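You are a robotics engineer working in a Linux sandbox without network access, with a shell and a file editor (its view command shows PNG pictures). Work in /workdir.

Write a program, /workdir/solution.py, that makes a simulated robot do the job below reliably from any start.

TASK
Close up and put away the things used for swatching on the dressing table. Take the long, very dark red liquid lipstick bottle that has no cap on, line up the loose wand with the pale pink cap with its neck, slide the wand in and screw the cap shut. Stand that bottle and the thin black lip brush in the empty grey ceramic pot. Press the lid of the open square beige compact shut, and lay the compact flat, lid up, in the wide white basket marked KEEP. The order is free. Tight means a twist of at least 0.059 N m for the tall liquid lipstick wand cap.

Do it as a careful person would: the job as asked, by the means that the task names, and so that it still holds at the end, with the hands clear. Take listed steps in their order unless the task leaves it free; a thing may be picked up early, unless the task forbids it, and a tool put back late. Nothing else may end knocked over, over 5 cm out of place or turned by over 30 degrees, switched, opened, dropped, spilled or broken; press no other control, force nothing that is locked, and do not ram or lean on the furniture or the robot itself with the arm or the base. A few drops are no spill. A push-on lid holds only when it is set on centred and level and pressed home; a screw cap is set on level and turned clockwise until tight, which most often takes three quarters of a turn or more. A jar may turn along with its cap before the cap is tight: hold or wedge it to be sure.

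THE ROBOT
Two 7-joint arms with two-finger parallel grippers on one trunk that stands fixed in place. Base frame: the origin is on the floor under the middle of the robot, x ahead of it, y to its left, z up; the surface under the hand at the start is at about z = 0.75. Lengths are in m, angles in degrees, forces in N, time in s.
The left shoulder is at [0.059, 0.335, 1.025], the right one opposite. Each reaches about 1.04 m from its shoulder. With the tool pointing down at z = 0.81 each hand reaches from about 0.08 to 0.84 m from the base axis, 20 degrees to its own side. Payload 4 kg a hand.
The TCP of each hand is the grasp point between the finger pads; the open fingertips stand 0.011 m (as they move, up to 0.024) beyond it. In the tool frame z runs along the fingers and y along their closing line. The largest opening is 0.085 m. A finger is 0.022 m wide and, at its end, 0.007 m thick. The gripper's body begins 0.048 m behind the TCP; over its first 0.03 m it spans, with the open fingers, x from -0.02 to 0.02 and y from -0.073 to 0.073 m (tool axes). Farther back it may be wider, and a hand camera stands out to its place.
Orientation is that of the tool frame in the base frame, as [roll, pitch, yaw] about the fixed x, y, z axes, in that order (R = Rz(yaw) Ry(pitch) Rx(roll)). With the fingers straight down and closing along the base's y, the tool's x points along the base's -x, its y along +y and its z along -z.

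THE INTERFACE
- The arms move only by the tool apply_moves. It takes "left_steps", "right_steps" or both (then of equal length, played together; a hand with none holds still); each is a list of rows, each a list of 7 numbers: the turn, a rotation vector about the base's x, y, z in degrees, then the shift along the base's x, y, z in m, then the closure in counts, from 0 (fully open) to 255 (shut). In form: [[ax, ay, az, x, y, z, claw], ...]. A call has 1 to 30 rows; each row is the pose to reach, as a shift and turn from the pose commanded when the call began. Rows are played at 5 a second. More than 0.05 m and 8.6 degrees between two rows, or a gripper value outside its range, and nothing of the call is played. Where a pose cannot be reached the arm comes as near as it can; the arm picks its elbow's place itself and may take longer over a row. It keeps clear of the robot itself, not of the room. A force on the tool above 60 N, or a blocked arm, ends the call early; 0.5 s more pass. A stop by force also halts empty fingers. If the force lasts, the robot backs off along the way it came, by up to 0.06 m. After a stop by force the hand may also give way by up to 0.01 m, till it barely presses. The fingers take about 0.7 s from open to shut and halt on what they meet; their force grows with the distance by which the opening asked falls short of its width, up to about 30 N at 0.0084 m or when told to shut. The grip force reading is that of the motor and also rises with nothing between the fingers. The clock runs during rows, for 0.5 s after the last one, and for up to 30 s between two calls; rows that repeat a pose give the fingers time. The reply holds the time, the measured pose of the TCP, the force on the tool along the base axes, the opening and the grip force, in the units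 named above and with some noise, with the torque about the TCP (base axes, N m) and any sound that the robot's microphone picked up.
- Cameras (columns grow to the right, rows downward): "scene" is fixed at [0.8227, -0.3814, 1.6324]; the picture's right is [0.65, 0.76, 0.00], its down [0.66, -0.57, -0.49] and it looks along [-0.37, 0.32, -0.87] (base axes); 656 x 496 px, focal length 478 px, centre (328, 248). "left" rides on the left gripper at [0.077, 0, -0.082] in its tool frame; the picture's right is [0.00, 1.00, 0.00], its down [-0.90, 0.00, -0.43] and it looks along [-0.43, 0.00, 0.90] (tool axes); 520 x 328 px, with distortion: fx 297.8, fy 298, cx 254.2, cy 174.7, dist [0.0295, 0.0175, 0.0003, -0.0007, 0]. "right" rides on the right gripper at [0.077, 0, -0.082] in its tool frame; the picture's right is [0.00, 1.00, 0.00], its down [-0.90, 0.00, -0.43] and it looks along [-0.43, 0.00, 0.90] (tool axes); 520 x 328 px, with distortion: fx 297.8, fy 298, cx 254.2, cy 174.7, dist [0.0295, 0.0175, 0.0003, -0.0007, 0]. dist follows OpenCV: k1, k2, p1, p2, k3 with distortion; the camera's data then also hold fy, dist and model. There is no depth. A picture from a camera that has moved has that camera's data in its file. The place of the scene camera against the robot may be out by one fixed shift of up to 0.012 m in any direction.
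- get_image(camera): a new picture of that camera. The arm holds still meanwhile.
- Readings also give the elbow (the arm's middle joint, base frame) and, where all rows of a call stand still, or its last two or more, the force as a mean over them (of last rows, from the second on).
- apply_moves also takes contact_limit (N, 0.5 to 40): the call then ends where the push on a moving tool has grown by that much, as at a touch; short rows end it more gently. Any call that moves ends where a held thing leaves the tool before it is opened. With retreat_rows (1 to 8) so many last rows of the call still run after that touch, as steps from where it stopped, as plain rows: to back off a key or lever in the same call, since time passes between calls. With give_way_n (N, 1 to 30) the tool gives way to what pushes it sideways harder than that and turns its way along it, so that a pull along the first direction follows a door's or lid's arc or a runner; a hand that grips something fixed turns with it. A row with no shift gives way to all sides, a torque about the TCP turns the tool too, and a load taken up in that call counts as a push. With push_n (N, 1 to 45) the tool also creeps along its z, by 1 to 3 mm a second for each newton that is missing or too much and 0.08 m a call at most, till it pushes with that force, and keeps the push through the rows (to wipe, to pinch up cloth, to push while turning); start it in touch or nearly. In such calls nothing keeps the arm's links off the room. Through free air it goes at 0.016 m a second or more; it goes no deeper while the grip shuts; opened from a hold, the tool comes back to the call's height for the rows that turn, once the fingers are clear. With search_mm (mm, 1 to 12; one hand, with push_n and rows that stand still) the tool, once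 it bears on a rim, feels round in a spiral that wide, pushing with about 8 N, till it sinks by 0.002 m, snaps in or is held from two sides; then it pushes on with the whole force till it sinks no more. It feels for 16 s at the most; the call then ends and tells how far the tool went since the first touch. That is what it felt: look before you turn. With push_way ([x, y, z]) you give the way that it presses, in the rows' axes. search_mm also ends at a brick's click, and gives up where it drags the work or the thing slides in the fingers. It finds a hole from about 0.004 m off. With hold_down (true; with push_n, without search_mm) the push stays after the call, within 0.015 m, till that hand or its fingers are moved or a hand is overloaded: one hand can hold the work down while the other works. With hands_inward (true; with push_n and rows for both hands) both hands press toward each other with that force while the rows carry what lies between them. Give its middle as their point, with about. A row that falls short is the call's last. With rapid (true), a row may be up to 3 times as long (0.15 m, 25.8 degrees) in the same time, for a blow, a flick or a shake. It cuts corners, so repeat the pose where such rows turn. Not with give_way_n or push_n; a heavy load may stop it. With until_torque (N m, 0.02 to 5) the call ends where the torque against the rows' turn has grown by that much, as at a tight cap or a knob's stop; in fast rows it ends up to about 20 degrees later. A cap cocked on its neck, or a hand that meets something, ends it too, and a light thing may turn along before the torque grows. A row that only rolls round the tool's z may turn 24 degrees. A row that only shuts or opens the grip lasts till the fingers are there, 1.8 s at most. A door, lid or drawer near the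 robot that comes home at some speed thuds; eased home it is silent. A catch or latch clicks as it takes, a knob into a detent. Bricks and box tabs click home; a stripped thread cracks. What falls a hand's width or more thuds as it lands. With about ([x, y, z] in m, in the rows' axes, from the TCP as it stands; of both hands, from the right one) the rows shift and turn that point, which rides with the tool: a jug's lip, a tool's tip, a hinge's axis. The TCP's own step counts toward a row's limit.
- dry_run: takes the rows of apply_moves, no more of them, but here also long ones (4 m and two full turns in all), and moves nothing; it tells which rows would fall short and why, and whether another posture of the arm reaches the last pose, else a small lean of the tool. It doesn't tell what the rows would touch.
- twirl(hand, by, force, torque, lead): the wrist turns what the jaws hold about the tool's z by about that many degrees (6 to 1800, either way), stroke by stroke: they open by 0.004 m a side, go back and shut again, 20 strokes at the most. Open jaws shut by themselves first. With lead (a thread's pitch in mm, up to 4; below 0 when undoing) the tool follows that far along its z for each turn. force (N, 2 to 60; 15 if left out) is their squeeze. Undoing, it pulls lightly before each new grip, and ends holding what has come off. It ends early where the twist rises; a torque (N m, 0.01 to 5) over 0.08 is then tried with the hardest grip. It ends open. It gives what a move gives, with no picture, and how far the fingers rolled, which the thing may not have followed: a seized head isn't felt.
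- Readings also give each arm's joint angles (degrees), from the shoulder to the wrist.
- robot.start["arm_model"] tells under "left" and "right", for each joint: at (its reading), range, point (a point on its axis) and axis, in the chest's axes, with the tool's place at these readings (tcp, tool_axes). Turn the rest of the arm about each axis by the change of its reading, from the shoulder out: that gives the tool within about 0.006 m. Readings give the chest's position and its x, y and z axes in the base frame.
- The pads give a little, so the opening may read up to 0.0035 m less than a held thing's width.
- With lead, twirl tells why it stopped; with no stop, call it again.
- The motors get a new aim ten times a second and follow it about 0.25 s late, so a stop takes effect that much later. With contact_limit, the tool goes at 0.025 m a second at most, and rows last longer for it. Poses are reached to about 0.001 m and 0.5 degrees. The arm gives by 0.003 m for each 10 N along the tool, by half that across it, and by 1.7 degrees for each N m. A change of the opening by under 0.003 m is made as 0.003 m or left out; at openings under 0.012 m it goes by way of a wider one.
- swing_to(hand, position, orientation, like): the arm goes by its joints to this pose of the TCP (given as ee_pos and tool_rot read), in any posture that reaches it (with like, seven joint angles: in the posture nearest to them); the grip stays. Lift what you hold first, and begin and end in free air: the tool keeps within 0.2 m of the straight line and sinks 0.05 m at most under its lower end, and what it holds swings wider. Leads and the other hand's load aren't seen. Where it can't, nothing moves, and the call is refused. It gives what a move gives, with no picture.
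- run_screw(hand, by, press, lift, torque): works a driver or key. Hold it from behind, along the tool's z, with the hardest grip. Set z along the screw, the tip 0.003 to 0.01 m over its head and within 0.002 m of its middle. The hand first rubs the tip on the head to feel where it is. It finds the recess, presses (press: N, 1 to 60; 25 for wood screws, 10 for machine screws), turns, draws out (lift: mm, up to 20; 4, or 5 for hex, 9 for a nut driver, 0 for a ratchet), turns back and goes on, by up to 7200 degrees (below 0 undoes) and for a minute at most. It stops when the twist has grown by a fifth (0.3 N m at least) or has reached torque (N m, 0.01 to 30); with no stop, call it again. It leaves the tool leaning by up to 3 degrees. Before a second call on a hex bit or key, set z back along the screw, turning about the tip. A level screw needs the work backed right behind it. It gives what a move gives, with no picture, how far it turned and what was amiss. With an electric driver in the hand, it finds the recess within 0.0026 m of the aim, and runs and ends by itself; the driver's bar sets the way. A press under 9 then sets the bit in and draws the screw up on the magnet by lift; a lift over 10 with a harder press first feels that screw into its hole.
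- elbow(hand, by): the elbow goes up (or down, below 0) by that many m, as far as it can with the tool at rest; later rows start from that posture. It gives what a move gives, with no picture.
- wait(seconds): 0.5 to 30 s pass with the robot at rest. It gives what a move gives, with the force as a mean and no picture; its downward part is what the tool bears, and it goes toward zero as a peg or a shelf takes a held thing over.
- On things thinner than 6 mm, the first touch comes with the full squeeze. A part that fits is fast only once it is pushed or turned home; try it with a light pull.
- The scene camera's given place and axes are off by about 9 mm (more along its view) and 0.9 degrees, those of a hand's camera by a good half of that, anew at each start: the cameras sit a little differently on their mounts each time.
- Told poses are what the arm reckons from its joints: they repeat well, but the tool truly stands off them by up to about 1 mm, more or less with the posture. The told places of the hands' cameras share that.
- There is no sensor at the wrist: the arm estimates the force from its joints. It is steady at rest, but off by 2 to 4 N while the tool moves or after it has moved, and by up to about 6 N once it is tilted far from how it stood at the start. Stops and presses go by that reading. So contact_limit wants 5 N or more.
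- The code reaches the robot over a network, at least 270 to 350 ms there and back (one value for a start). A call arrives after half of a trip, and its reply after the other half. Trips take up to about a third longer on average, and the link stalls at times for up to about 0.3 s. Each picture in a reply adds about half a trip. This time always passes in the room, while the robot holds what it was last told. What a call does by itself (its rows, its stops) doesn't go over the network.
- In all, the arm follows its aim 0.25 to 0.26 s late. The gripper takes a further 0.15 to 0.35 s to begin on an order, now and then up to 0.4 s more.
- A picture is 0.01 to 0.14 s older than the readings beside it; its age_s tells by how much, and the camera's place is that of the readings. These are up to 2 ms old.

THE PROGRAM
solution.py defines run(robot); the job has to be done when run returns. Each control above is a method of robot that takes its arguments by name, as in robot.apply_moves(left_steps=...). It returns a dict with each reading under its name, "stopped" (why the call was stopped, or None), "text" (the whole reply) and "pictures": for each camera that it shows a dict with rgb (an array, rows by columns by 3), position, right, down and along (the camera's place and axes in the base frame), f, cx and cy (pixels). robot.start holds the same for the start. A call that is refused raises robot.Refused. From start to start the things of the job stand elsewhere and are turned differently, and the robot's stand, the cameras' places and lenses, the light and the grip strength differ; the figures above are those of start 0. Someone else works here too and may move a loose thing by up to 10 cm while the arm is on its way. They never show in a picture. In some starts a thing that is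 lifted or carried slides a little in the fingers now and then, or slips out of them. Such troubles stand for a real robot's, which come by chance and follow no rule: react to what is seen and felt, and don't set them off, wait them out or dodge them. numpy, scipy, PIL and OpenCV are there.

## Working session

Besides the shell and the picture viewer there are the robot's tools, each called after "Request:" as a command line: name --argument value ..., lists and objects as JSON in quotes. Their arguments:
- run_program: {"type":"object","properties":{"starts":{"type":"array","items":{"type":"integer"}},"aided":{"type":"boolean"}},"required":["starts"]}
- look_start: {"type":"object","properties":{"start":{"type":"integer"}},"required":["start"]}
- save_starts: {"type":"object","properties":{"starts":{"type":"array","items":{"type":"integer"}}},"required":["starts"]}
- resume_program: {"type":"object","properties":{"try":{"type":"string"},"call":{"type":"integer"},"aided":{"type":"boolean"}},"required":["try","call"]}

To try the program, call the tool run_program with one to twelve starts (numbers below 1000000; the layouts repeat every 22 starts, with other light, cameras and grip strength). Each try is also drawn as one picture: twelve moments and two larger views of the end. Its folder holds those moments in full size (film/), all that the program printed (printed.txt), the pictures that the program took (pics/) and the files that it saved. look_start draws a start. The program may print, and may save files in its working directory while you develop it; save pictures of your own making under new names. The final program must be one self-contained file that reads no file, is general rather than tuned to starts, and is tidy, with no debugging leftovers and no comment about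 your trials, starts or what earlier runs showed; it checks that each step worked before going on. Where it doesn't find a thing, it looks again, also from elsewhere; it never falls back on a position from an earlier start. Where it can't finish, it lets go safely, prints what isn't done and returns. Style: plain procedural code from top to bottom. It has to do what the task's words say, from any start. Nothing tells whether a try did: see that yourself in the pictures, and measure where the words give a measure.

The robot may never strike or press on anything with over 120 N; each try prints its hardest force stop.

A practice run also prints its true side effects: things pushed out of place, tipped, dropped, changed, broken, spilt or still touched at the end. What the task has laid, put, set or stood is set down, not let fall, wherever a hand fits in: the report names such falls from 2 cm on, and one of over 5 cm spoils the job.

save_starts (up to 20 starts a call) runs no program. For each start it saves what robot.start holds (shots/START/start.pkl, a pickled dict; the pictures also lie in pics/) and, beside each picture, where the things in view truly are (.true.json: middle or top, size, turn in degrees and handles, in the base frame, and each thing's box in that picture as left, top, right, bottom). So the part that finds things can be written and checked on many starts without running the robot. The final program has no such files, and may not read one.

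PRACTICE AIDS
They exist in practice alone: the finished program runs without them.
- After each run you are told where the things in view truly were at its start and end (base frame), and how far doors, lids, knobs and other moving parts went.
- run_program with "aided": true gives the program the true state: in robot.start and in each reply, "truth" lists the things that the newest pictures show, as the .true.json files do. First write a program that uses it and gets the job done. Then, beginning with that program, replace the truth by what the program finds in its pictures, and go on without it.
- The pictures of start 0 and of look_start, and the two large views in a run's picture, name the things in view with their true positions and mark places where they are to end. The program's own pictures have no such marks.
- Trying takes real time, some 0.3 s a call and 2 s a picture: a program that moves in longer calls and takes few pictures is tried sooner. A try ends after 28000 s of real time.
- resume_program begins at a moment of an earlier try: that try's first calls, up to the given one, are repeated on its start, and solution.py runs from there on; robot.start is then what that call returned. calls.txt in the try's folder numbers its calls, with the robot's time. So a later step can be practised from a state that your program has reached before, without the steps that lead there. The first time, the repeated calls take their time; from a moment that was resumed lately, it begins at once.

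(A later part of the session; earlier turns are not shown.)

```bash
cd /workdir; ls; cat build.sh; cat src/a_motion.py src/b_camera.py
```

```text
build.sh
dev
pics
runs
shots
solution.py
src
src_019
start0
#!/bin/bash
# ./build.sh -> with harness; ./build.sh final -> clean
cd /workdir/src
if [ "$1" = final ]; then cat a_motion.py b_camera.py c_models.py d_task.py > ../solution.py; else cat a_motion.py b_camera.py c_models.py d_task.py $1 z_harness.py > ../solution.py; fi
python3 -c "
import runpy; runpy.run_path('/workdir/solution.py')"
"""Close the compact and the liquid lipstick, and put them and the lip brush away."""
import itertools

import cv2
import numpy as np
from scipy.ndimage import map_coordinates
from scipy.spatial.transform import Rotation

AHEAD, LEFT, UP = np.eye(3)
SIDE, OTHER = {"left": 1, "right": -1}, {"left": "right", "right": "left"}
TABLE = 0.75
WIDEST = 0.085
UPPER_ARM, FOREARM, WRIST_TO_TCP = 0.421, 0.314, 0.31
REST_POSTURE = [0, 10, 0, 104, 0, 65, 5]

COMPACT_HALF, COMPACT_BASE, COMPACT_SHUT, LID_OPEN = 0.034, 0.009, 0.015, 80
BASKET_HALF, BASKET_HEIGHT = (0.128, 0.088), 0.056
POT_RADIUS, POT_BORE, POT_HEIGHT, POT_FLOOR = 0.033, 0.029, 0.085, 0.004
LENGTH = {"bottle": 0.092, "wand": 0.094, "capped bottle": 0.106, "brush": 0.148}
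RADIUS = {"bottle": 0.0085, "wand": 0.0085, "capped bottle": 0.0085, "brush": 0.0035}
WAND_DEPTH = 0.077      # of the wand's tip in the bottle when the cap sits on the thread
THREAD_PITCH = 2.0      # mm
SNUG, TIGHT = 0.075, 0.12   # N m

# How a rod is taken: the distance from its first end, which way the tool's x runs along it, the fingers' lean.
BODY_GRIP, CAP_GRIP, WAND_GRIP = (0.045, 1, 0), (0.012, 1, 0), (0.010, 1, 40)
CARRY_GRIPS = {"bottle": BODY_GRIP, "capped bottle": BODY_GRIP, "wand": CAP_GRIP, "brush": (0.078, 1, 0)}
POT_GRIPS = {"capped bottle": (0.098, -1, 40), "brush": (0.104, -1, 40)}

HOVER = 0.06    # height of the last look before the fingers go down
OVER_POT = {"capped bottle": 0.102, "brush": 0.122}    # foot heights that clear the rim, and the lipstick in the pot
ROOM = 0.015    # kept between the hand or its load and other things
TOUCH = 5       # N
UNSEEN, LIKELY, SURE = 0.5, 0.72, 0.83     # fits of a model to a picture

readings = {}   # the robot's newest readings
openings = {}   # hand -> the opening that its fingers are told to keep
mounts = {}     # hand -> true less told place of its camera, in the tool frame
places = {}     # thing on the table -> (point, direction) as last seen
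holds = {}      # hand -> (thing, its point, its direction) in the tool frame
takes = []      # the poses at which a hand has set out to take something
facts = {}      # the table's front edge, and how far the job has come


# ---------------------------------------------------------------- geometry

def unit(v):
    v = np.asarray(v, float)
    return v / np.maximum(np.linalg.norm(v, axis=-1, keepdims=True), 1e-12)


def heading(azimuth, elevation=0.0):
    a, e = np.radians([azimuth, elevation])
    return np.array([np.cos(e) * np.cos(a), np.cos(e) * np.sin(a), np.sin(e)])


def azimuth_of(v):
    return np.degrees(np.arctan2(v[1], v[0]))


def angle_between(a, b):
    return np.degrees(np.arccos(np.clip(unit(a) @ unit(b), -1, 1)))


def turn(axis, degrees):
    return cv2.Rodrigues(unit(axis) * np.radians(degrees))[0]


def frame(z, x):
    """Axes with this z, and with x as near as may be to the given one."""
    z = unit(z)
    x = unit(x - z * np.dot(x, z))
    return np.column_stack([x, np.cross(z, x), z])


def rectangle(half_x, half_y, z, count=20):
    t = np.linspace(-1, 1, count)
    sides = [(t, t * 0 + s) for s in (-1, 1)] + [(t * 0 + s, t) for s in (-1, 1)]
    return np.vstack([np.column_stack([x * half_x, y * half_y, t * 0 + z]) for x, y in sides])


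def circle(radius, z, count=36):
    a = np.linspace(0, 2 * np.pi, count, endpoint=False)
    return np.column_stack([radius * np.cos(a), radius * np.sin(a), a * 0 + z])


def open_lid(points):
    """From the compact's lid lying shut to the lid standing open."""
    hinge = np.array([-COMPACT_HALF, 0, COMPACT_BASE])
    return hinge + (points - hinge) @ turn(-LEFT, LID_OPEN).T


def middle(name, place):
    return place[0] + place[1] * LENGTH.get(name, 0) / 2


def placed(points, place):
    """Points of a thing on the table, from its own axes into the base frame."""
    return place[0] + points @ frame(UP, place[1]).T


# ---------------------------------------------------------------- arms and grippers

def note(reply):
    readings.update(reply)
    return reply


def pose(hand):
    axes = Rotation.from_euler("xyz", readings[hand + "_tool_rot"], degrees=True).as_matrix()
    return np.array(readings[hand + "_ee_pos"], float), axes


def shoulder(hand):
    return np.array(readings["chest position"]) + [0.059, 0.335 * SIDE[hand], 0]


def fingertip(opening):
    """How far the fingertips stand beyond the TCP."""
    return np.interp(opening, [0, 0.018, 0.035, 0.05, 0.065, WIDEST], [0.024, 0.0243, 0.0232, 0.0212, 0.018, 0.011])


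def lean_and_yaw(hand, p, axes):
    """The tool's lean from straight down, its yaw, and the yaw at the middle of the wrist's range."""
    lean = unit(np.cross(-UP, axes[:, 2])) * np.radians(angle_between(-UP, axes[:, 2]))
    yaw = azimuth_of(cv2.Rodrigues(-lean)[0] @ axes[:, 0])
    neutral = azimuth_of(p - 0.15 * axes[:, 2] - shoulder(hand)) - 25 * SIDE[hand]
    return lean, neutral + (yaw - neutral + 180) % 360 - 180, neutral


def strain(hand, p, axes):
    """How awkward a pose is for the arm: near 0 at ease, 1 at the end of a joint's range."""
    arm = p - WRIST_TO_TCP * axes[:, 2] - shoulder(hand)
    span = np.linalg.norm(arm)
    droop = np.arccos(np.clip((span ** 2 + FOREARM ** 2 - UPPER_ARM ** 2) / (2 * span * FOREARM), -1, 1))
    forearm = heading(azimuth_of(arm), np.degrees(np.arcsin(arm[2] / span) - droop))
    _, yaw, neutral = lean_and_yaw(hand, p, axes)
    return max(abs(span - 0.48) / 0.24, abs(yaw - neutral) / 165, angle_between(forearm, axes[:, 2]) / 115) ** 8


def hand_boxes(opening):
    """The hand as boxes (low corner, high corner) in the tool frame, for y >= 0."""
    y, tip = opening / 2, fingertip(opening)
    return np.array([
        [[-0.011, y, tip - 0.04], [0.011, y + 0.008, tip]],
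        [[-0.011, y, tip - 0.04], [0.011, y + 0.014, tip - 0.012]],
        [[-0.016, y, -0.06], [0.016, y + 0.027, tip - 0.04]],
        [[-0.02, 0, -0.08], [0.02, 0.063 + 0.25 * y, -0.048]],
        [[-0.075, 0, -0.14], [0.1, 0.045, -0.065]]])


def outline(name, place):
    """Points on a thing that the hand has to keep off."""
    if name == "basket":
        points = np.vstack([rectangle(*np.subtract(BASKET_HALF, 0.15 * d), BASKET_HEIGHT - d) for d in (0, 0.02, 0.04)])
    elif name == "pot":
        points = np.vstack([circle(POT_RADIUS, z, 16) for z in np.arange(POT_HEIGHT, 0, -0.02)])
    elif name in LENGTH:
        points = rectangle(LENGTH[name] / 2, RADIUS[name], 0.003, 10) + AHEAD * LENGTH[name] / 2
    else:
        points = rectangle(COMPACT_HALF, COMPACT_HALF, COMPACT_SHUT, 7)
        if name == "open compact":
            points = np.vstack([points, open_lid(points)])
    return placed(points, place)


def obstacles(but=None):
    return np.vstack([[9 * AHEAD]] + [outline(name, place) for name, place in places.items() if name != but])


def clearance(points, boxes):
    """The least distance of these points from boxes that are mirrored in y; below 0 inside them."""
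    points = np.column_stack([points[:, 0], abs(points[:, 1]), points[:, 2]])
    beyond = np.maximum(boxes[:, None, 0] - points, points - boxes[:, None, 1])
    return (np.linalg.norm(np.maximum(beyond, 0), axis=2) + np.minimum(beyond.max(axis=2), 0)).min()


def crowding(p, axes, opening, points):
    """How near the hand comes to these points: 0 with room to spare, 1 at a touch, more inside."""
    return max(0.0, 1 - clearance((points - p) @ axes, hand_boxes(opening)) / ROOM) ** 2


def effort(hand, p, axes, opening, points):
    """The cost of coming down to a pose: under 1 it is within reach and clear of the points."""
    return max(strain(hand, p, axes), strain(hand, p + 0.1 * UP, axes)) + crowding(p, axes, opening, points)


def course(hand, start, goal, step):
    """Poses from start to goal that keep the wrist's roll in range, and a held thing's foot on a straight line."""
    (lean0, yaw0, _), (lean1, yaw1, _) = lean_and_yaw(hand, *start), lean_and_yaw(hand, *goal)
    if abs(yaw1 - yaw0) > 340:
        yaw1 -= np.copysign(360, yaw1 - yaw0)
    turning = np.degrees(np.linalg.norm(lean1 - lean0)) + abs(yaw1 - yaw0)
    count = int(np.ceil(max(1, np.linalg.norm(goal[0] - start[0]) / step, turning / 8)))
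    foot, poses = holds[hand][1] if hand in holds else np.zeros(3), []
    for t in np.arange(1, count + 1) / count:
        axes = cv2.Rodrigues(lean0 + (lean1 - lean0) * t)[0] @ frame(-UP, heading(yaw0 + (yaw1 - yaw0) * t))
        poses.append(((1 - t) * (start[0] + start[1] @ foot) + t * (goal[0] + goal[1] @ foot) - axes @ foot, axes))
    return poses


def headroom(hand, *stops):
    """How far a way through these poses has to be raised for the hand and its load to clear what is on the table."""
    name, origin, way = holds[hand]
    half, radius = RADIUS.get(name, COMPACT_HALF), RADIUS.get(name, 0)
    load = np.array([[[-half, 0, -radius], [LENGTH.get(name, 0) + half, half, radius]]])
    poses, points = [each for leg in zip(stops, stops[1:]) for each in course(hand, *leg, ROOM)], obstacles()
    for lift in np.arange(ROOM, 0.12, 0.006):
        local = np.vstack([(points - p - lift * UP) @ axes for p, axes in poses])
        if min(clearance(local, hand_boxes(2 * half)),
               clearance((local - origin) @ frame(np.cross(way, LEFT), way), load)) > ROOM:
            break
    return lift


def closure(hand):
    return int(np.clip(round(255 * (1 - openings[hand] / WIDEST)), 0, 255))


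def move(robot, hand, p, axes=None, step=0.04, **options):
    """Move straight to a pose; False if something stopped the hand on the way."""
    start = pose(hand)
    step = min(step, 0.015) if hand in holds else step
    poses = course(hand, start, (p, start[1] if axes is None else axes), step)
    while poses:
        part, poses = poses[:22], poses[22:]
        rows = [[*Rotation.from_matrix(a @ start[1].T).as_rotvec(degrees=True).tolist(),
                 *(q - start[0]).tolist(), closure(hand)] for q, a in part]
        reply = note(robot.apply_moves(**{hand + "_steps": rows}, **options))
        if reply["stopped"] or np.linalg.norm(pose(hand)[0] - part[-1][0]) > 0.01:
            return False
        start = part[-1]
    return True


def shift(robot, hand, by, **options):
    return move(robot, hand, pose(hand)[0] + by, **options)


def rise(robot, hand, level):
    return pose(hand)[0][2] > level - 0.003 or shift(robot, hand, UP * (level - pose(hand)[0][2]), step=0.025)


def travel(robot, hand, p, axes, level=TABLE + 0.13):
    """Go to a pose by way of a level above the things on the table."""
    over = np.array([p[0], p[1], max(p[2], level)])
    return rise(robot, hand, level) and move(robot, hand, over, axes) and (p[2] >= level or move(robot, hand, p, axes))


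def carry(robot, hand, p, axes):
    """Bring the held thing above a pose at which it would touch the table: low, and round things if there is room."""
    start, goal = pose(hand), (p, axes)
    routes = [[goal]] + [[(np.r_[min(q[0], facts["edge"] + lane), q[1:]], a) for q, a in (start, goal)] + [goal]
                         for lane in (0.14, 0.115, 0.095, 0.08, 0.065)]
    route = min(routes, key=lambda stops: headroom(hand, start, *stops) + 0.2 * max(strain(hand, *stop) for stop in stops))
    lift = headroom(hand, start, *route)
    return rise(robot, hand, min(p[2], TABLE + 0.025) + lift) and all(move(robot, hand, q + lift * UP, a) for q, a in route)


def feel(robot, hand, p, axes, way=-UP):
    """Go this way to where a touch is due, slowly at the last; how far short of there the hand stopped."""
    for ahead, step in ((-0.009, 0.005), (0.008, 0.002)):
        for _ in range(2):
            arrived = move(robot, hand, p + ahead * way, axes, step, contact_limit=TOUCH)
            short = (p - pose(hand)[0]) @ way
            if short < 0.003 or not all(map(still_held, holds)):
                return short
            if arrived:
                break
        else:
            break
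    return short


def still_held(hand):
    width = 2 * RADIUS.get(holds[hand][0], COMPACT_HALF)
    return width - 0.004 < readings[hand + "_grip_width"] < width + 0.003


def set_fingers(robot, hand, opening):
    openings[hand] = opening
    note(robot.apply_moves(**{hand + "_steps": [[0, 0, 0, 0, 0, 0, closure(hand)]]}))


def tilted(along, tilt):
    """Tool axes with x toward a level direction and the fingers leaning that way."""
    return frame(heading(azimuth_of(along), tilt - 90), along)


def table_grip(point, along, tilt, width):
    """The pose at which the pads, this far apart, lie on both sides of a point and just touch the table."""
    axes = tilted(along, tilt)
    sin, cos = axes[2, 0], -axes[2, 2]
    height = fingertip(width) * cos + 0.011 * abs(sin)
    p = point - along * (fingertip(width) * sin - np.clip(0.03 * sin, -0.007, 0.007))
    return np.array([p[0], p[1], TABLE + height]), axes


def rest_pose(hand):
    return np.array([0.42, 0.38 * SIDE[hand], TABLE + 0.25]), tilted(AHEAD, 0)


def unwind(robot, hand):
    """Swing to the rest pose, with the elbow up and the wrist in the middle of its range."""
    p, axes = rest_pose(hand)
    try:
        note(robot.swing_to(hand=hand, position=p.tolist(), like=REST_POSTURE,
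                            orientation=Rotation.from_matrix(axes).as_euler("xyz", degrees=True).tolist()))
    except robot.Refused:
        travel(robot, hand, p, axes)


def park(robot, hand):
    if hand not in holds and np.linalg.norm(pose(hand)[0] - rest_pose(hand)[0]) > 0.02:
        arrived = travel(robot, hand, *rest_pose(hand))
        twisted = abs(np.subtract(readings[hand + "_joint angles"], REST_POSTURE)).max() > 35
        if pose(hand)[0][2] > TABLE + 0.12 and (twisted or not arrived):
            unwind(robot, hand)


def make_room(robot, hand):
    park(robot, OTHER[hand])


# ---------------------------------------------------------------- hand cameras

def project(view, points):
    """Pixel (column, row) of each point."""
    c = (points - view["position"]) @ view["axes"]
    depth = np.maximum(c[..., 2], 0.005)
    x, y = c[..., 0] / depth, c[..., 1] / depth
    k1, k2, p1, p2, k3 = view.get("dist", np.zeros(5))
    r2 = np.minimum(x * x + y * y, 2.0)
    gain = 1 + r2 * (k1 + r2 * (k2 + r2 * k3)) + 2 * p1 * np.clip(y, -2, 2) + 2 * p2 * np.clip(x, -2, 2)
    return np.stack([view["cx"] + view["f"] * (x * gain + p2 * r2),
                     view["cy"] + view.get("fy", view["f"]) * (y * gain + p1 * r2)], axis=-1)


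def sample(image, pixels):
    """The image's values at these pixels; nan outside it."""
    return map_coordinates(image, [pixels[..., 1], pixels[..., 0]], order=1, cval=np.nan)


def in_tool_frame(hand, picture):
    p, axes = pose(hand)
    return dict(picture, position=(picture["position"] - p) @ axes,
                axes=axes.T @ np.column_stack([picture["right"], picture["down"], picture["along"]]))


def pad_edges(opening):
    """Points on the inner outline of both finger pads, and the outline's direction there."""
    tip, corner = fingertip(opening), np.radians([15, 30, 45, 60, 75])
    x = np.r_[np.full(10, -0.011), np.linspace(-0.006, 0.006, 10), -0.007 - 0.004 * np.sin(corner)]
    z = np.r_[np.linspace(-0.02, -0.005, 10), np.zeros(10), -0.004 + 0.004 * np.cos(corner)] + tip
    slope = np.r_[np.full(10, np.pi / 2), np.zeros(10), corner]
    points = np.column_stack([x, x * 0 + opening / 2, z])
    ways = np.column_stack([np.cos(slope), x * 0, np.sin(slope)])
    return np.vstack([points, points * [1, -1, 1]]), np.vstack([ways, -ways])


def find_mount(shots):
    """How far a camera sits off its told place, from its own fingers in (tool frame view, opening) pairs."""
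    greys = [cv2.GaussianBlur(view["rgb"].mean(axis=2), (0, 0), 1) for view, _ in shots]

    def contrast(millimetres, reach):
        total = 0
        for (view, opening), grey in zip(shots, greys):
            points, ways = pad_edges(opening)
            points = points - millimetres[..., None, :] / 1000
            at = project(view, points)
            normal = unit(project(view, points + 1e-4 * ways) - at)[..., ::-1] * [1, -1]
            total += np.nan_to_num(sample(grey, at + reach * normal) - sample(grey, at - reach * normal)).mean(axis=-1)
        return total

    grid = np.array(list(itertools.product(np.arange(-13.5, 14, 1.5), repeat=3)))
    best = grid[np.argmax(contrast(grid, 3))]
    for reach in (2, 1):
        best = climb(lambda offsets: contrast(offsets, reach), best, np.full(3, 0.5))
    return best / 1000


def climb(score, start, steps, halvings=4):
    """Pattern search for the peak of a score that takes many parameter sets at once."""
    around = np.array(list(itertools.product((0, -1, 1), repeat=len(start))))
    for _ in range(60):
        trials = start + around * steps
        scores = score(trials)
        start = trials[np.argmax(scores)]
        if np.argmax(scores) == 0:
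            steps, halvings = np.divide(steps, 2), halvings - 1
            if halvings == 0:
                break
    return start


def box_mask(view, boxes):
    """Where these boxes, each given by its corners, lie in the picture."""
    mask = np.zeros(view["rgb"].shape[:2], np.uint8)
    for corners in boxes:
        if ((corners - view["position"]) @ view["axes"][:, 2]).mean() > 0.02:
            cv2.fillConvexPoly(mask, cv2.convexHull(np.round(project(view, corners)).astype(np.int32)), 1)
    return cv2.dilate(mask, np.ones((5, 5), np.uint8)) > 0


def finger_corners(hand):
    p, axes = pose(hand)
    boxes = hand_boxes(readings[hand + "_grip_width"])[:4]
    boxes[3, 0, 1] = boxes[0, 0, 1]
    return [p + (np.array(list(itertools.product(*box.T))) * [1, side, 1]) @ axes.T
            for box in boxes for side in (1, -1)]


def ramp(values, zero, one):
    return np.clip((values - zero) / (one - zero), 0, 1)


def table_grid(first_x, last_x, half_y, z, step):
    return np.array(np.meshgrid(np.arange(first_x, last_x, step), np.arange(-half_y, half_y, step), z)).T[0]


def table_colour(view, rgb):
    pixels = project(view, table_grid(facts["edge"], 0.7, 0.42, TABLE, 0.008)).reshape(-1, 2).astype(int)
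    pixels = pixels[((pixels >= 0) & (pixels < rgb.shape[1::-1])).all(axis=1)]
    colours = rgb[pixels[:, 1], pixels[:, 0]] if len(pixels) > 50 else rgb.reshape(-1, 3)
    grey = colours.mean(axis=1)
    return np.median(colours[grey >= 0.7 * np.percentile(grey, 90)], axis=0) + 1e-3


def disc(radius):
    return cv2.getStructuringElement(cv2.MORPH_ELLIPSE, (2 * radius + 1,) * 2)


def colour_maps(view):
    """How well each pixel fits each colour, from 0 to 1, with the table top taken as white."""
    rgb = cv2.GaussianBlur(view["rgb"].astype(np.float32), (0, 0), 0.6)
    local = (rgb + 8) / (cv2.medianBlur(np.ascontiguousarray(view["rgb"]), 31) + np.float32(8))
    rgb /= table_colour(view, rgb)
    soft = cv2.GaussianBlur(rgb, (0, 0), 1.0)
    grey = rgb.mean(axis=2)
    warm = (soft[..., 0] - soft[..., 1:].mean(axis=2)) / (soft.mean(axis=2) + 0.2)
    ridge = grey / (cv2.GaussianBlur(grey, (0, 0), 4) + 1e-3) - 1
    glint = ramp(cv2.morphologyEx(grey, cv2.MORPH_TOPHAT, disc(4)), 0.04, 0.12)
    glare = ramp(cv2.morphologyEx(grey, cv2.MORPH_TOPHAT, np.ones((45, 45))), 0.12, 0.25) * ramp(grey, 1.05, 1.2)
    matt, darkest = cv2.morphologyEx(grey, cv2.MORPH_OPEN, disc(3)), cv2.erode(grey, disc(8))
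    ink = ramp(matt - darkest, 0.22, 0.12) * ramp(darkest, 0.62, 0.45) * ramp(warm, 0.15, 0.09)
    light, tinted, orange = ramp(grey, 0.4, 0.62), ramp(warm, 0.035, 0.1), ramp(warm, 0.3, 0.39)
    wine = tinted * ramp(grey, 0.7, 0.45) * (1 - orange)
    metal = tinted * ramp(grey, 0.3, 0.48) * (1 - orange)
    metal = np.maximum(metal, np.maximum(glint, glare) * cv2.dilate(metal, disc(4)))
    shiny = 1 - (1 - tinted) * (1 - glare)
    case = ramp(warm, 0.08, 0.17) * np.maximum(ramp(grey, 0.35, 0.55), ramp(warm, 0.19, 0.23))
    cream = ramp(cv2.GaussianBlur(local[..., 0] - local[..., 2], (0, 0), 0.8), 0.015, 0.045)
    stem = np.maximum(cream, ramp(local.mean(axis=2), 0.75, 0.6))
    return {
        "any": np.ones_like(grey), "light": light, "dark": 1 - light, "dusky": ramp(grey, 0.8, 0.5),
        "neutral": 1 - tinted, "plain": light * (1 - tinted), "black": (1 - light) * ramp(warm, 0.15, 0.09),
        "wine": np.maximum(wine, glint * cv2.dilate(wine, disc(4))),
        "metal": metal, "shiny": shiny, "dull": 1 - shiny,
        "ink": ink, "not ink": (1 - ink) * ramp(grey, 0.25, 0.45), "stem": stem, "bare": 1 - stem,
        "case": case, "not case": 1 - case, "beige": case * (1 - orange), "orange": orange,
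        "brown": ramp(warm, 0.16, 0.26),
        "rim": ramp(ridge, 0.01, 0.12) * light * (1 - tinted), "even": ramp(ridge, 0.08, 0.0)}


def make_view(hand, picture):
    """A picture with its camera's true place and its colour maps, blank where the hand's own fingers show."""
    view = dict(picture, position=picture["position"] + pose(hand)[1] @ mounts[hand],
                axes=np.column_stack([picture["right"], picture["down"], picture["along"]]))
    hidden = box_mask(view, finger_corners(hand))
    hidden[:2] = True
    view["colours"] = {name: np.where(hidden, np.nan, fit) for name, fit in colour_maps(view).items()}
    return view
```

```bash
cd /workdir; cat src/c_models.py; cat src/z_harness.py src/e_inject.py
```

```text
# ---------------------------------------------------------------- what the things look like
# A model is a list of parts (weight, colour inside, colour outside, points, outward normals, depth).
# Flat things have x, y, z from the middle of their foot. Rods have x from their first end, y across
# the line of sight, z toward the camera, and a fourth number for how far a round end face bulges.

def flanks(weight, inside, outside, first, last, radius, last_radius=None):
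    along = np.linspace(first, last, 8)
    radii = np.linspace(radius, last_radius or radius, 8)
    points = np.array([[s, side * r, 0, 0] for s, r in zip(along, radii) for side in (-1, 1)])
    return weight, inside, outside, points, np.sign(points) * [0, 1, 0, 0], 0.7 * radii.min()


def end_face(weight, inside, outside, at, way, radius):
    points = np.array([[at, k * radius, 0, way * radius * np.sqrt(1 - k * k)] for k in (-0.5, -0.2, 0.2, 0.5)])
    return weight, inside, outside, points, np.array([way, 0, 0, 0]), 0.004


def seam(weight, inside, outside, at, radius):
    points = np.array([[at, k * radius, radius * np.sqrt(1 - k * k), 0] for k in (-0.4, 0, 0.4)])
    return weight, inside, outside, points, np.array([1, 0, 0, 0]), 0.004


def patch(weight, colour, points):
    return weight, colour, "any", np.array(points, float), 0, 0


def stripe(weight, colour, first, last, offsets=(0,)):
    return patch(weight, colour, [[s, y, 0, 0] for s in np.linspace(first, last, 8) for y in offsets])


def square_edge(weight, inside, outside, half, z):
    points = rectangle(half, half, z, 7)
    points = points[abs(abs(points[:, 0]) - abs(points[:, 1])) > 1e-6]
    return weight, inside, outside, points, np.trunc(points / half * 1.01) * [1, 1, 0], 0.008


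def models():
    neck = [flanks(2, "black", "light", 0.0865, 0.091, 0.0042), end_face(1, "black", "light", 0.092, 1, 0.004)]
    cap = [flanks(3, "metal", "neutral", 0.088, 0.105, 0.0085), end_face(1, "metal", "neutral", 0.108, 1, 0.0085)]
    stem = [flanks(2, "stem", "bare", 0.084, 0.091, 0.002), flanks(2, "stem", "bare", 0.06, 0.08, 0.0015),
            end_face(1, "stem", "bare", 0.094, 1, 0.001)]
    butt = end_face(1, "dusky", "light", 0.001, -1, 0.002)
    rim = rectangle(*np.subtract(BASKET_HALF, 0.0043), BASKET_HEIGHT, 14).reshape(4, 14, 3)[:, 1:-1]
    _, _, _, edge, out, depth = square_edge(0, "", "", COMPACT_HALF, COMPACT_BASE)
    edge, out = edge[out[:, 0] >= 0], out[out[:, 0] >= 0]
    return {
        "bottle": [flanks(3, "wine", "neutral", 0.01, 0.078, 0.007), end_face(1, "wine", "neutral", 0.006, -1, 0.006),
                   *neck, stripe(2, "dark", 0.083, 0.09), stripe(1, "neutral", 0.097, 0.105)],
        "capped bottle": [flanks(3, "wine", "neutral", 0.01, 0.076, 0.007), *cap, stripe(1, "neutral", -0.018, -0.01)],
        "held capped bottle": [flanks(3, "shiny", "dull", 0.088, 0.105, 0.0085),
                               end_face(2, "shiny", "dull", 0.108, 1, 0.0085)],
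        "held bottle": neck + [flanks(2, "dark", "light", 0.062, 0.08, 0.0078)],
        "held wand": stem,
        "foot of capped bottle": [flanks(2, "dark", "light", 0.009, 0.06, 0.0074),
                                  end_face(2, "dark", "light", 0.001, -1, 0.005)],
        "foot of brush": [flanks(2, "ink", "not ink", 0.006, 0.055, 0.0021, 0.0033), butt],
        "top of capped bottle": cap,
        "top of brush": [stripe(1, "black", 0.07, 0.095), stripe(1, "shiny", 0.11, 0.13), stripe(1, "brown", 0.134, 0.142),
                         *(stripe(1, "neutral", 0.11, 0.14, [y]) for y in (-0.0075, 0.0075))],
        "wand": [flanks(4, "metal", "neutral", 0.002, 0.021, 0.0085), flanks(2, "stem", "bare", 0.032, 0.058, 0.0015),
                 *stem, end_face(1, "metal", "neutral", 0, -1, 0.0085),
                 stripe(2, "plain", 0.04, 0.096, (-0.007, 0.007))],
        "brush": [flanks(2, "ink", "not ink", 0.06, 0.1, 0.0027, 0.0025),
                  flanks(2, "ink", "not ink", 0.006, 0.055, 0.0017, 0.0026), butt,
                  seam(1, "black", "metal", 0.105, 0.003), stripe(1, "metal", 0.11, 0.125),
                  stripe(1, "light", 0, 0.09, (-0.009, 0.009))],
        "compact": [patch(2, "beige", rectangle(0.014, 0.014, COMPACT_SHUT, 3)),
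                    square_edge(4, "beige", "not case", COMPACT_HALF, COMPACT_SHUT - 0.003)],
        "open compact": [patch(2, "case", rectangle(0.02, 0.02, COMPACT_BASE, 3)),
                         patch(1, "orange", rectangle(0.016, 0.016, COMPACT_BASE, 3)),
                         square_edge(1, "orange", "beige", 0.024, COMPACT_BASE),
                         (2, "case", "not case", edge, out, depth),
                         patch(3, "case", open_lid(edge - 0.002 * out + 0.003 * UP))],
        "pot": [patch(1, "dusky", circle(0.012, POT_HEIGHT, 8)),
                patch(3, "rim", circle(POT_BORE + 0.002, POT_HEIGHT)),
                patch(1, "even", circle(POT_BORE - 0.003, POT_HEIGHT))],
        "basket": [patch(1, "rim", side) for side in rim]}


MODELS = models()


def match(view, name, origins, ways, margin, colours=None, prune=False):
    """How well a thing fits the picture (0 to 1) at each origin and direction, probed margin from its outline."""
    colours = colours or view["colours"]
    rod = MODELS[name][0][3].shape[1] == 4
    sides = unit(np.cross(view["position"] - origins if rod else UP, ways))
    axes = np.stack([ways, sides, np.cross(ways, sides)], axis=1)
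    camera = np.einsum("nij,nj->ni", axes, view["position"] - origins)
    whole = sum(part[0] for part in MODELS[name])
    scores, live = np.ones(len(origins)), np.arange(len(origins))

    def probe(colour, points):
        world = origins[live, None] + points[:, :3] @ axes[live]
        if rod:
            bulge = points[:, 3] * np.minimum(abs(points[:, 0] - camera[live, :1]) / camera[live, 2:], 3)
            world += bulge[..., None] * ways[live, None]
        return sample(colours[colour], project(view, world))

    for weight, inside, outside, points, normals, depth in MODELS[name]:
        fits = probe(inside, points - normals * min(margin, depth))
        if outside != "any":
            fits *= probe(outside, points + normals * margin)
        scores[live] *= (0.03 + 0.97 * np.nan_to_num(fits, nan=UNSEEN).mean(axis=1)) ** (weight / whole)
        if prune:
            live = live[np.argsort(-scores[live])]
            keep = max(500, len(live) // (1 if points is MODELS[name][0][3] else 3))
            scores[live[keep:]], live = 0, live[:keep]
    return scores


def widened(view, name, pixels):
    """The colour maps of a model, spread out so that a rough guess fits as well."""
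    blur = pixels / 2 or 1.3
    used = {colour for part in MODELS[name] for colour in part[1:3]}
    return {colour: cv2.GaussianBlur(cv2.dilate(np.nan_to_num(view["colours"][colour]), disc(pixels)), (0, 0), blur)
            * view["colours"]["any"] for colour in used}


def table_poses(name, trials):
    """Origins and directions for rows of (x, y, yaw), where x and y place the middle of the model's first part."""
    anchor = MODELS[name][0][3].mean(axis=0)
    ways = np.column_stack([np.cos(trials[:, 2]), np.sin(trials[:, 2]), np.zeros(len(trials))])
    points = np.column_stack([trials[:, :2], np.full(len(trials), TABLE + RADIUS.get(name, 0))])
    return points - anchor[0] * ways - anchor[1] * np.cross(UP, ways), ways


def fit_near(view, name, place):
    """The best fit of a thing on the table close to this place: (score, place)."""
    pixel = (view["position"][2] - TABLE) / view["f"]
    spread = widened(view, name, int(0.0015 / pixel) + 1)
    best = np.r_[placed(MODELS[name][0][3].mean(axis=0)[:3], place)[:2], np.radians(azimuth_of(place[1]))]
    best = climb(lambda t: match(view, name, *table_poses(name, t), 0.003, spread), best, [0.003, 0.003, 0.05], 2)
    best = climb(lambda t: match(view, name, *table_poses(name, t), 1.5 * pixel), best, [0.001, 0.001, 0.015], 3)
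    origins, ways = table_poses(name, best[None])
    return match(view, name, origins, ways, 0.003)[0], (origins[0], ways[0])


def find_on_table(view, name):
    """The best fit of a thing anywhere on the table: (score, place)."""
    pixel = (view["position"][2] - TABLE) / view["f"]
    _, colour, _, points, _, _ = MODELS[name][0]
    spots = table_grid(facts["edge"] - 0.02, facts["edge"] + 0.46, 0.5,
                       TABLE + RADIUS.get(name, 0) + points[0, 2], 0.005).reshape(-1, 3)
    spots = spots[sample(widened(view, name, int(0.0015 / pixel) + 1)[colour], project(view, spots)) > 0.5]
    if not len(spots):
        return 0.0, None
    yaws = np.radians([0.0] if name == "pot" else np.arange(0, 360, 6))
    trials = np.column_stack([np.repeat(spots[:, :2], len(yaws), axis=0), np.tile(yaws, len(spots))])
    origins, ways = table_poses(name, trials)
    scores = match(view, name, origins, ways, 0.004, widened(view, name, int(0.005 / pixel) + 1), prune=True)
    fits = []
    for _ in range(8):
        best = np.argmax(scores)
        scores[(np.hypot(*(trials - trials[best])[:, :2].T) < 0.02) & (ways @ ways[best] > 0.9)] = 0
        fits.append(fit_near(view, name, (origins[best], ways[best])))
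    return max(fits, key=lambda fit: fit[0])


def find_in_pot(view, name):
    """The best fit of a rod that stands or leans in the pot: the score, and its top from the pot's middle."""
    room = POT_BORE - RADIUS[name]
    feet = np.vstack([circle(room, POT_FLOOR, 24), circle(room / 2, POT_FLOOR, 12), [POT_FLOOR * UP]])
    mouth = table_grid(-room - 0.004, room + 0.004, room + 0.004, POT_HEIGHT, 0.0015).reshape(-1, 3)
    mouth = mouth[np.hypot(mouth[:, 0], mouth[:, 1]) < room + 0.004]
    ways, feet = unit(mouth - feet[:, None]).reshape(-1, 3), np.repeat(feet, len(mouth), axis=0)
    scores = match(view, "top of " + name, places["pot"][0] + feet, ways, 0.003)
    return scores.max(), (feet + LENGTH[name] * ways)[np.argmax(scores)]


def lid_up(view, place):
    """Whether the shut compact shows the pale lettering that runs across the middle of its lid."""
    def band(x, way):
        points = placed(table_grid(x - 0.0025, x + 0.003, 0.017, COMPACT_SHUT, 0.0005), (place[0], way))
        return sample(view["rgb"][..., 1:].mean(axis=2), project(view, points)).mean()

    return any(band(0, way) > 1.016 * (band(-0.008, way) + band(0.008, way)) / 2
               for way in (place[1], np.cross(UP, place[1])))


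def find_edge(views):
    """Where the table top begins, ahead of the robot."""
    grid = table_grid(0.2, 0.6, 0.35, TABLE, 0.003)
    plain = np.hstack([sample(view["colours"]["plain"], project(view, grid)) for view in views])
    share = np.nansum(plain, axis=1) / (np.isfinite(plain).sum(axis=1) + 10)
    return grid[np.argmin(np.cumsum(share - 0.4)), 0, 0]


def fit_hold(hand, views, model):
    """Measure how a rod sits in the hand: the fit, and how far its free end is from where it was taken to be."""
    name, origin, way = holds[hand]
    p, axes = pose(hand)
    grip = (0.016 * UP - origin) @ way
    across = np.cross(way, LEFT)

    def local(trials, camera=0):
        slide, sink, pitch, side, skew, discord = trials.T[:, :, None]
        ways = unit(way * np.cos(pitch) + across * np.sin(pitch) + LEFT * skew)
        return origin + grip * way + sink * across + side * LEFT + (slide + camera * discord - grip) * ways, ways

    def fit(trials, margin, maps=(None, None)):
        fits = []
        for view, colours, camera in zip(views, maps, (1, -1) if len(views) == 2 else (0,)):
            origins, ways = local(trials, camera)
            fits.append(match(view, model, p + origins @ axes.T, ways @ axes.T, margin, colours))
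        return np.prod(fits, axis=0) ** (1 / len(views))

    def merit(trials, margin, maps):
        squares = (trials / [0.008, 0.002, 0.12, 0.002, 0.03, 0.002]) ** 2
        doubt = np.sqrt(1 + squares[:, :3]).sum(axis=1) + squares[:, 3:].sum(axis=1) / 2
        return fit(trials, margin, maps) - 0.06 * doubt / len(views) ** 2

    rough, fine = ([widened(view, model, pixels) for view in views] for pixels in (4, 0))
    trials = np.array(list(itertools.product(np.arange(-0.03, 0.031, 0.003), (-0.003, 0, 0.003),
                                             np.arange(-0.9, 0.91, 0.03), (-0.002, 0, 0.002), [0], [0])))
    steps, peaks = np.array([0.001, 0.001, 0.015, 0.001, 0.015, 0.001]), []
    for best in (np.zeros(6), trials[np.argmax(merit(trials, 0.002, rough))]):
        best = climb(lambda t: merit(t, 0.002, rough), best, 2 * steps, 2)
        best = climb(lambda t: merit(t, 0.002, fine), best, steps, 2)
        peaks.append(climb(lambda t: merit(t, 0.001, fine), best, steps / 2, 3))
    best = peaks[np.argmax(merit(np.array(peaks), 0.001, fine))][None]
    holds[hand] = (name, *(row[0] for row in local(best)))
    end = LENGTH[name] if way[0] > 0 else 0
    return fit(best, 0.002)[0], np.linalg.norm(holds[hand][1] + end * holds[hand][2] - origin - end * way)


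# ======== dev harness
import pickle as _pk, sys as _sys, traceback as _tb, time as _time
TRUE = {}
_LOG = []
_KEYS = {"tall liquid lipstick": "bot", "tall liquid lipstick wand cap": "wand", "lip brush": "brush", "brush pot": "pot", "blush compact": "cmp", "keep basket": "bas", "blush compact lid": "lid"}
def log(*a):
    with open("log.txt", "a") as f: print(*a, file=f)
def _stack():
    return ">".join(f.name for f in _tb.extract_stack() if f.filename == _stack.__code__.co_filename and f.name not in ("run", "_stack", "_take", "__init__", "move", "shift", "call", "<module>", "<listcomp>"))
class _Proxy:
    def __init__(s, robot):
        s._r = robot; s.n = 0; s.Refused = robot.Refused; s.start = robot.start; s.last = {}; s.st = ""
        s._take("start", {}, robot.start)
    def _take(s, name, kw, r):
        for t in r.get("truth") or []:
            if "top" not in t: TRUE[t["name"]] = t
        st = _stack()
        hand = kw.get("hand") or kw.get("camera") or ("left" if "left_steps" in kw else "right")
        if hand == "scene": hand = "right"
        if name == "dry_run":
            log(f"   dry {st} {'SHORT' if any('fall short' in k for k in r) else 'ok'}"); return
        ch = []
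        for k, short in _KEYS.items():
            t = TRUE.get(k)
            if t is None: continue
            v = (tuple(t["centre"]), t.get("yaw"), t.get("tilt")) if short != "lid" else t.get("now")
            if s.last.get(k) != v: ch.append(f"{short}{v}".replace(" ", "")); s.last[k] = v
        ex = {k: v for k, v in r.items() if k not in ("text", "pictures", "truth", "time", "stopped", "arm_model") and not any(x in k for x in ("ee_pos", "tool_rot", "ft_", "grip_", "joint", "elbow", "chest", "stopped in"))}
        if name == "get_image":
            log(f"{s.n:3d} PIC {hand} {st} {TAG[0]}", *ch)
        else:
            log(f"{s.n:3d} t{r['time']:.0f} {'' if name == 'apply_moves' else name} {hand[0]} {st} p{r[hand + '_ee_pos']} F{r[hand + '_ft_force']} w{r[hand + '_grip_width']}/{r[hand + '_grip_force']} j{[int(a) for a in r[hand + '_joint angles']]}".replace(", ", ","), ("STOP:" + r["stopped"][:60]) if r.get("stopped") else "", ex or "", *ch)
        for cam, pic in (r.get("pictures") or {}).items():
            if cam == "scene" and name == "start": continue
            _pk.dump({"pic": pic, "cam": cam, "S": {k: v for k, v in {**readings, **r}.items() if k not in ("pictures", "text", "truth", "arm_model")}, "T": dict(TRUE), "stack": st, "places": dict(places), "holds": dict(holds), "facts": dict(facts), "mounts": dict(mounts), "tag": TAG[0]}, open(f"v{s.n:03d}{cam[0]}.pkl", "wb"))
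        s.n += 1
    def __getattr__(s, name):
        def call(**kw):
            r = getattr(s._r, name)(**kw); s._take(name, kw, r); return r
        return call
TAG = [""]
_run = run
def run(robot):
    t = _time.process_time()
    _run(_Proxy(robot))
    log("FACTS", facts.get("turned"))
    log("END cpu", round(_time.process_time() - t, 1))

def _fmt(v):
    if isinstance(v, (tuple, list)): return "(" + ",".join(_fmt(x) for x in v) + ")"
    if isinstance(v, dict) or callable(v) or isinstance(v, _Proxy): return "."
    if isinstance(v, np.ndarray): return str(np.round(v, 4).tolist()).replace(" ", "") if v.size <= 5 else "."
    if isinstance(v, float): return f"{v:.4f}"
    return str(v)
def _trace(name, extra=None):
    f = globals()[name]
    def call(*a, **k):
        r = f(*a, **k); log("    =", name, _fmt(a), "->", _fmt(r), extra(a, r) if extra else ""); return r
    globals()[name] = call
def _holdinfo(a, r):
    h = a[0]; n = holds[h][0]; k = {"wand": "tall liquid lipstick wand cap", "brush": "lip brush"}.get(n, "tall liquid lipstick")
    c = held(h, LENGTH[n if n != "capped bottle" else "bottle"] / 2)[0]
    return _fmt(holds[h][1:]) + (" err" + _fmt((c - TRUE[k]["centre"]).round(4) * 1000) if k in TRUE else "")
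for _n in "find_mount find_edge best_of still_there feel take lay lay_ready shut_compact stow_compact compact_plan work_spot line_up insert_wand twist_cap seat_cap tighten_cap lower_into_pot screw_cap close_lipstick stand_in_pot find_in_pot free_place".split():
    if _n in globals(): _trace(_n)
_trace("fit_hold", _holdinfo)
_fit_near = fit_near
def fit_near(*a):
    r = _fit_near(*a)
    if "find_on_table" not in _stack(): log("    = fit_near", _fmt(a), "->", _fmt(r))
    return r

_match = match
def match(view, name, o, w, margin, *a, **k):
    r = _match(view, name, o, w, margin, *a, **k)
    if margin == 0.003 and name.startswith("foot"): log("    = outside", name, _fmt(float(r[0])))
    return r


# ======== fault injection (dev only): open the fingers at a random moment of a carry
class _Faulty:
    def __init__(s, robot):
        s._r = robot; s.left = {}; s.drops = {}
        s.rng = np.random.default_rng(abs(round(robot.start["left_ee_pos"][0] * 1e4) + round(robot.start["right_ee_pos"][1] * 1e4)))
    def __getattr__(s, name):
        if name != "apply_moves": return getattr(s._r, name)
        def call(**kw):
            st = _stack(); hand = "left" if "left_steps" in kw else "right"; rows = kw[hand + "_steps"]
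            if "take>set_fingers" in st: s.left.pop(hand, None)
            kind = next((k for k in ("stow_compact>lay", "present", "carry_to_pot", "lower_into_pot") if k in st), None)
            if hand not in holds or not kind or "release" in st: return s._r.apply_moves(**kw)
            what = holds[hand][0]
            if hand not in s.left:
                n = {"compact": 26, "bottle": 30, "wand": 36}.get(what, 50)
                s.left[hand] = s.rng.integers(3, n) if s.drops.get(what, 0) < (2 if what in ("compact", "capped bottle") else 1) else 999
            k = s.left[hand]; s.left[hand] -= len(rows)
            if not 0 <= k < len(rows): return s._r.apply_moves(**kw)
            s.drops[what] = s.drops.get(what, 0) + 1
            c = int(max(0, 255 * (1 - (readings[hand + "_grip_width"] + .007) / .085)))
            rows = rows[:k] + [r[:6] + [c] for r in (rows + rows[-1:] * 5)[k:k + 5]]
            s._r.apply_moves(**dict(kw, **{hand + "_steps": rows}))
            r = s._r.apply_moves(**{hand + "_steps": [[0] * 6 + [255]]})
            return dict(r, stopped=f"INJ {what} {kind}                    ")
        return call
_run2 = run
def run(robot):
    _run2(_Faulty(robot))
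```

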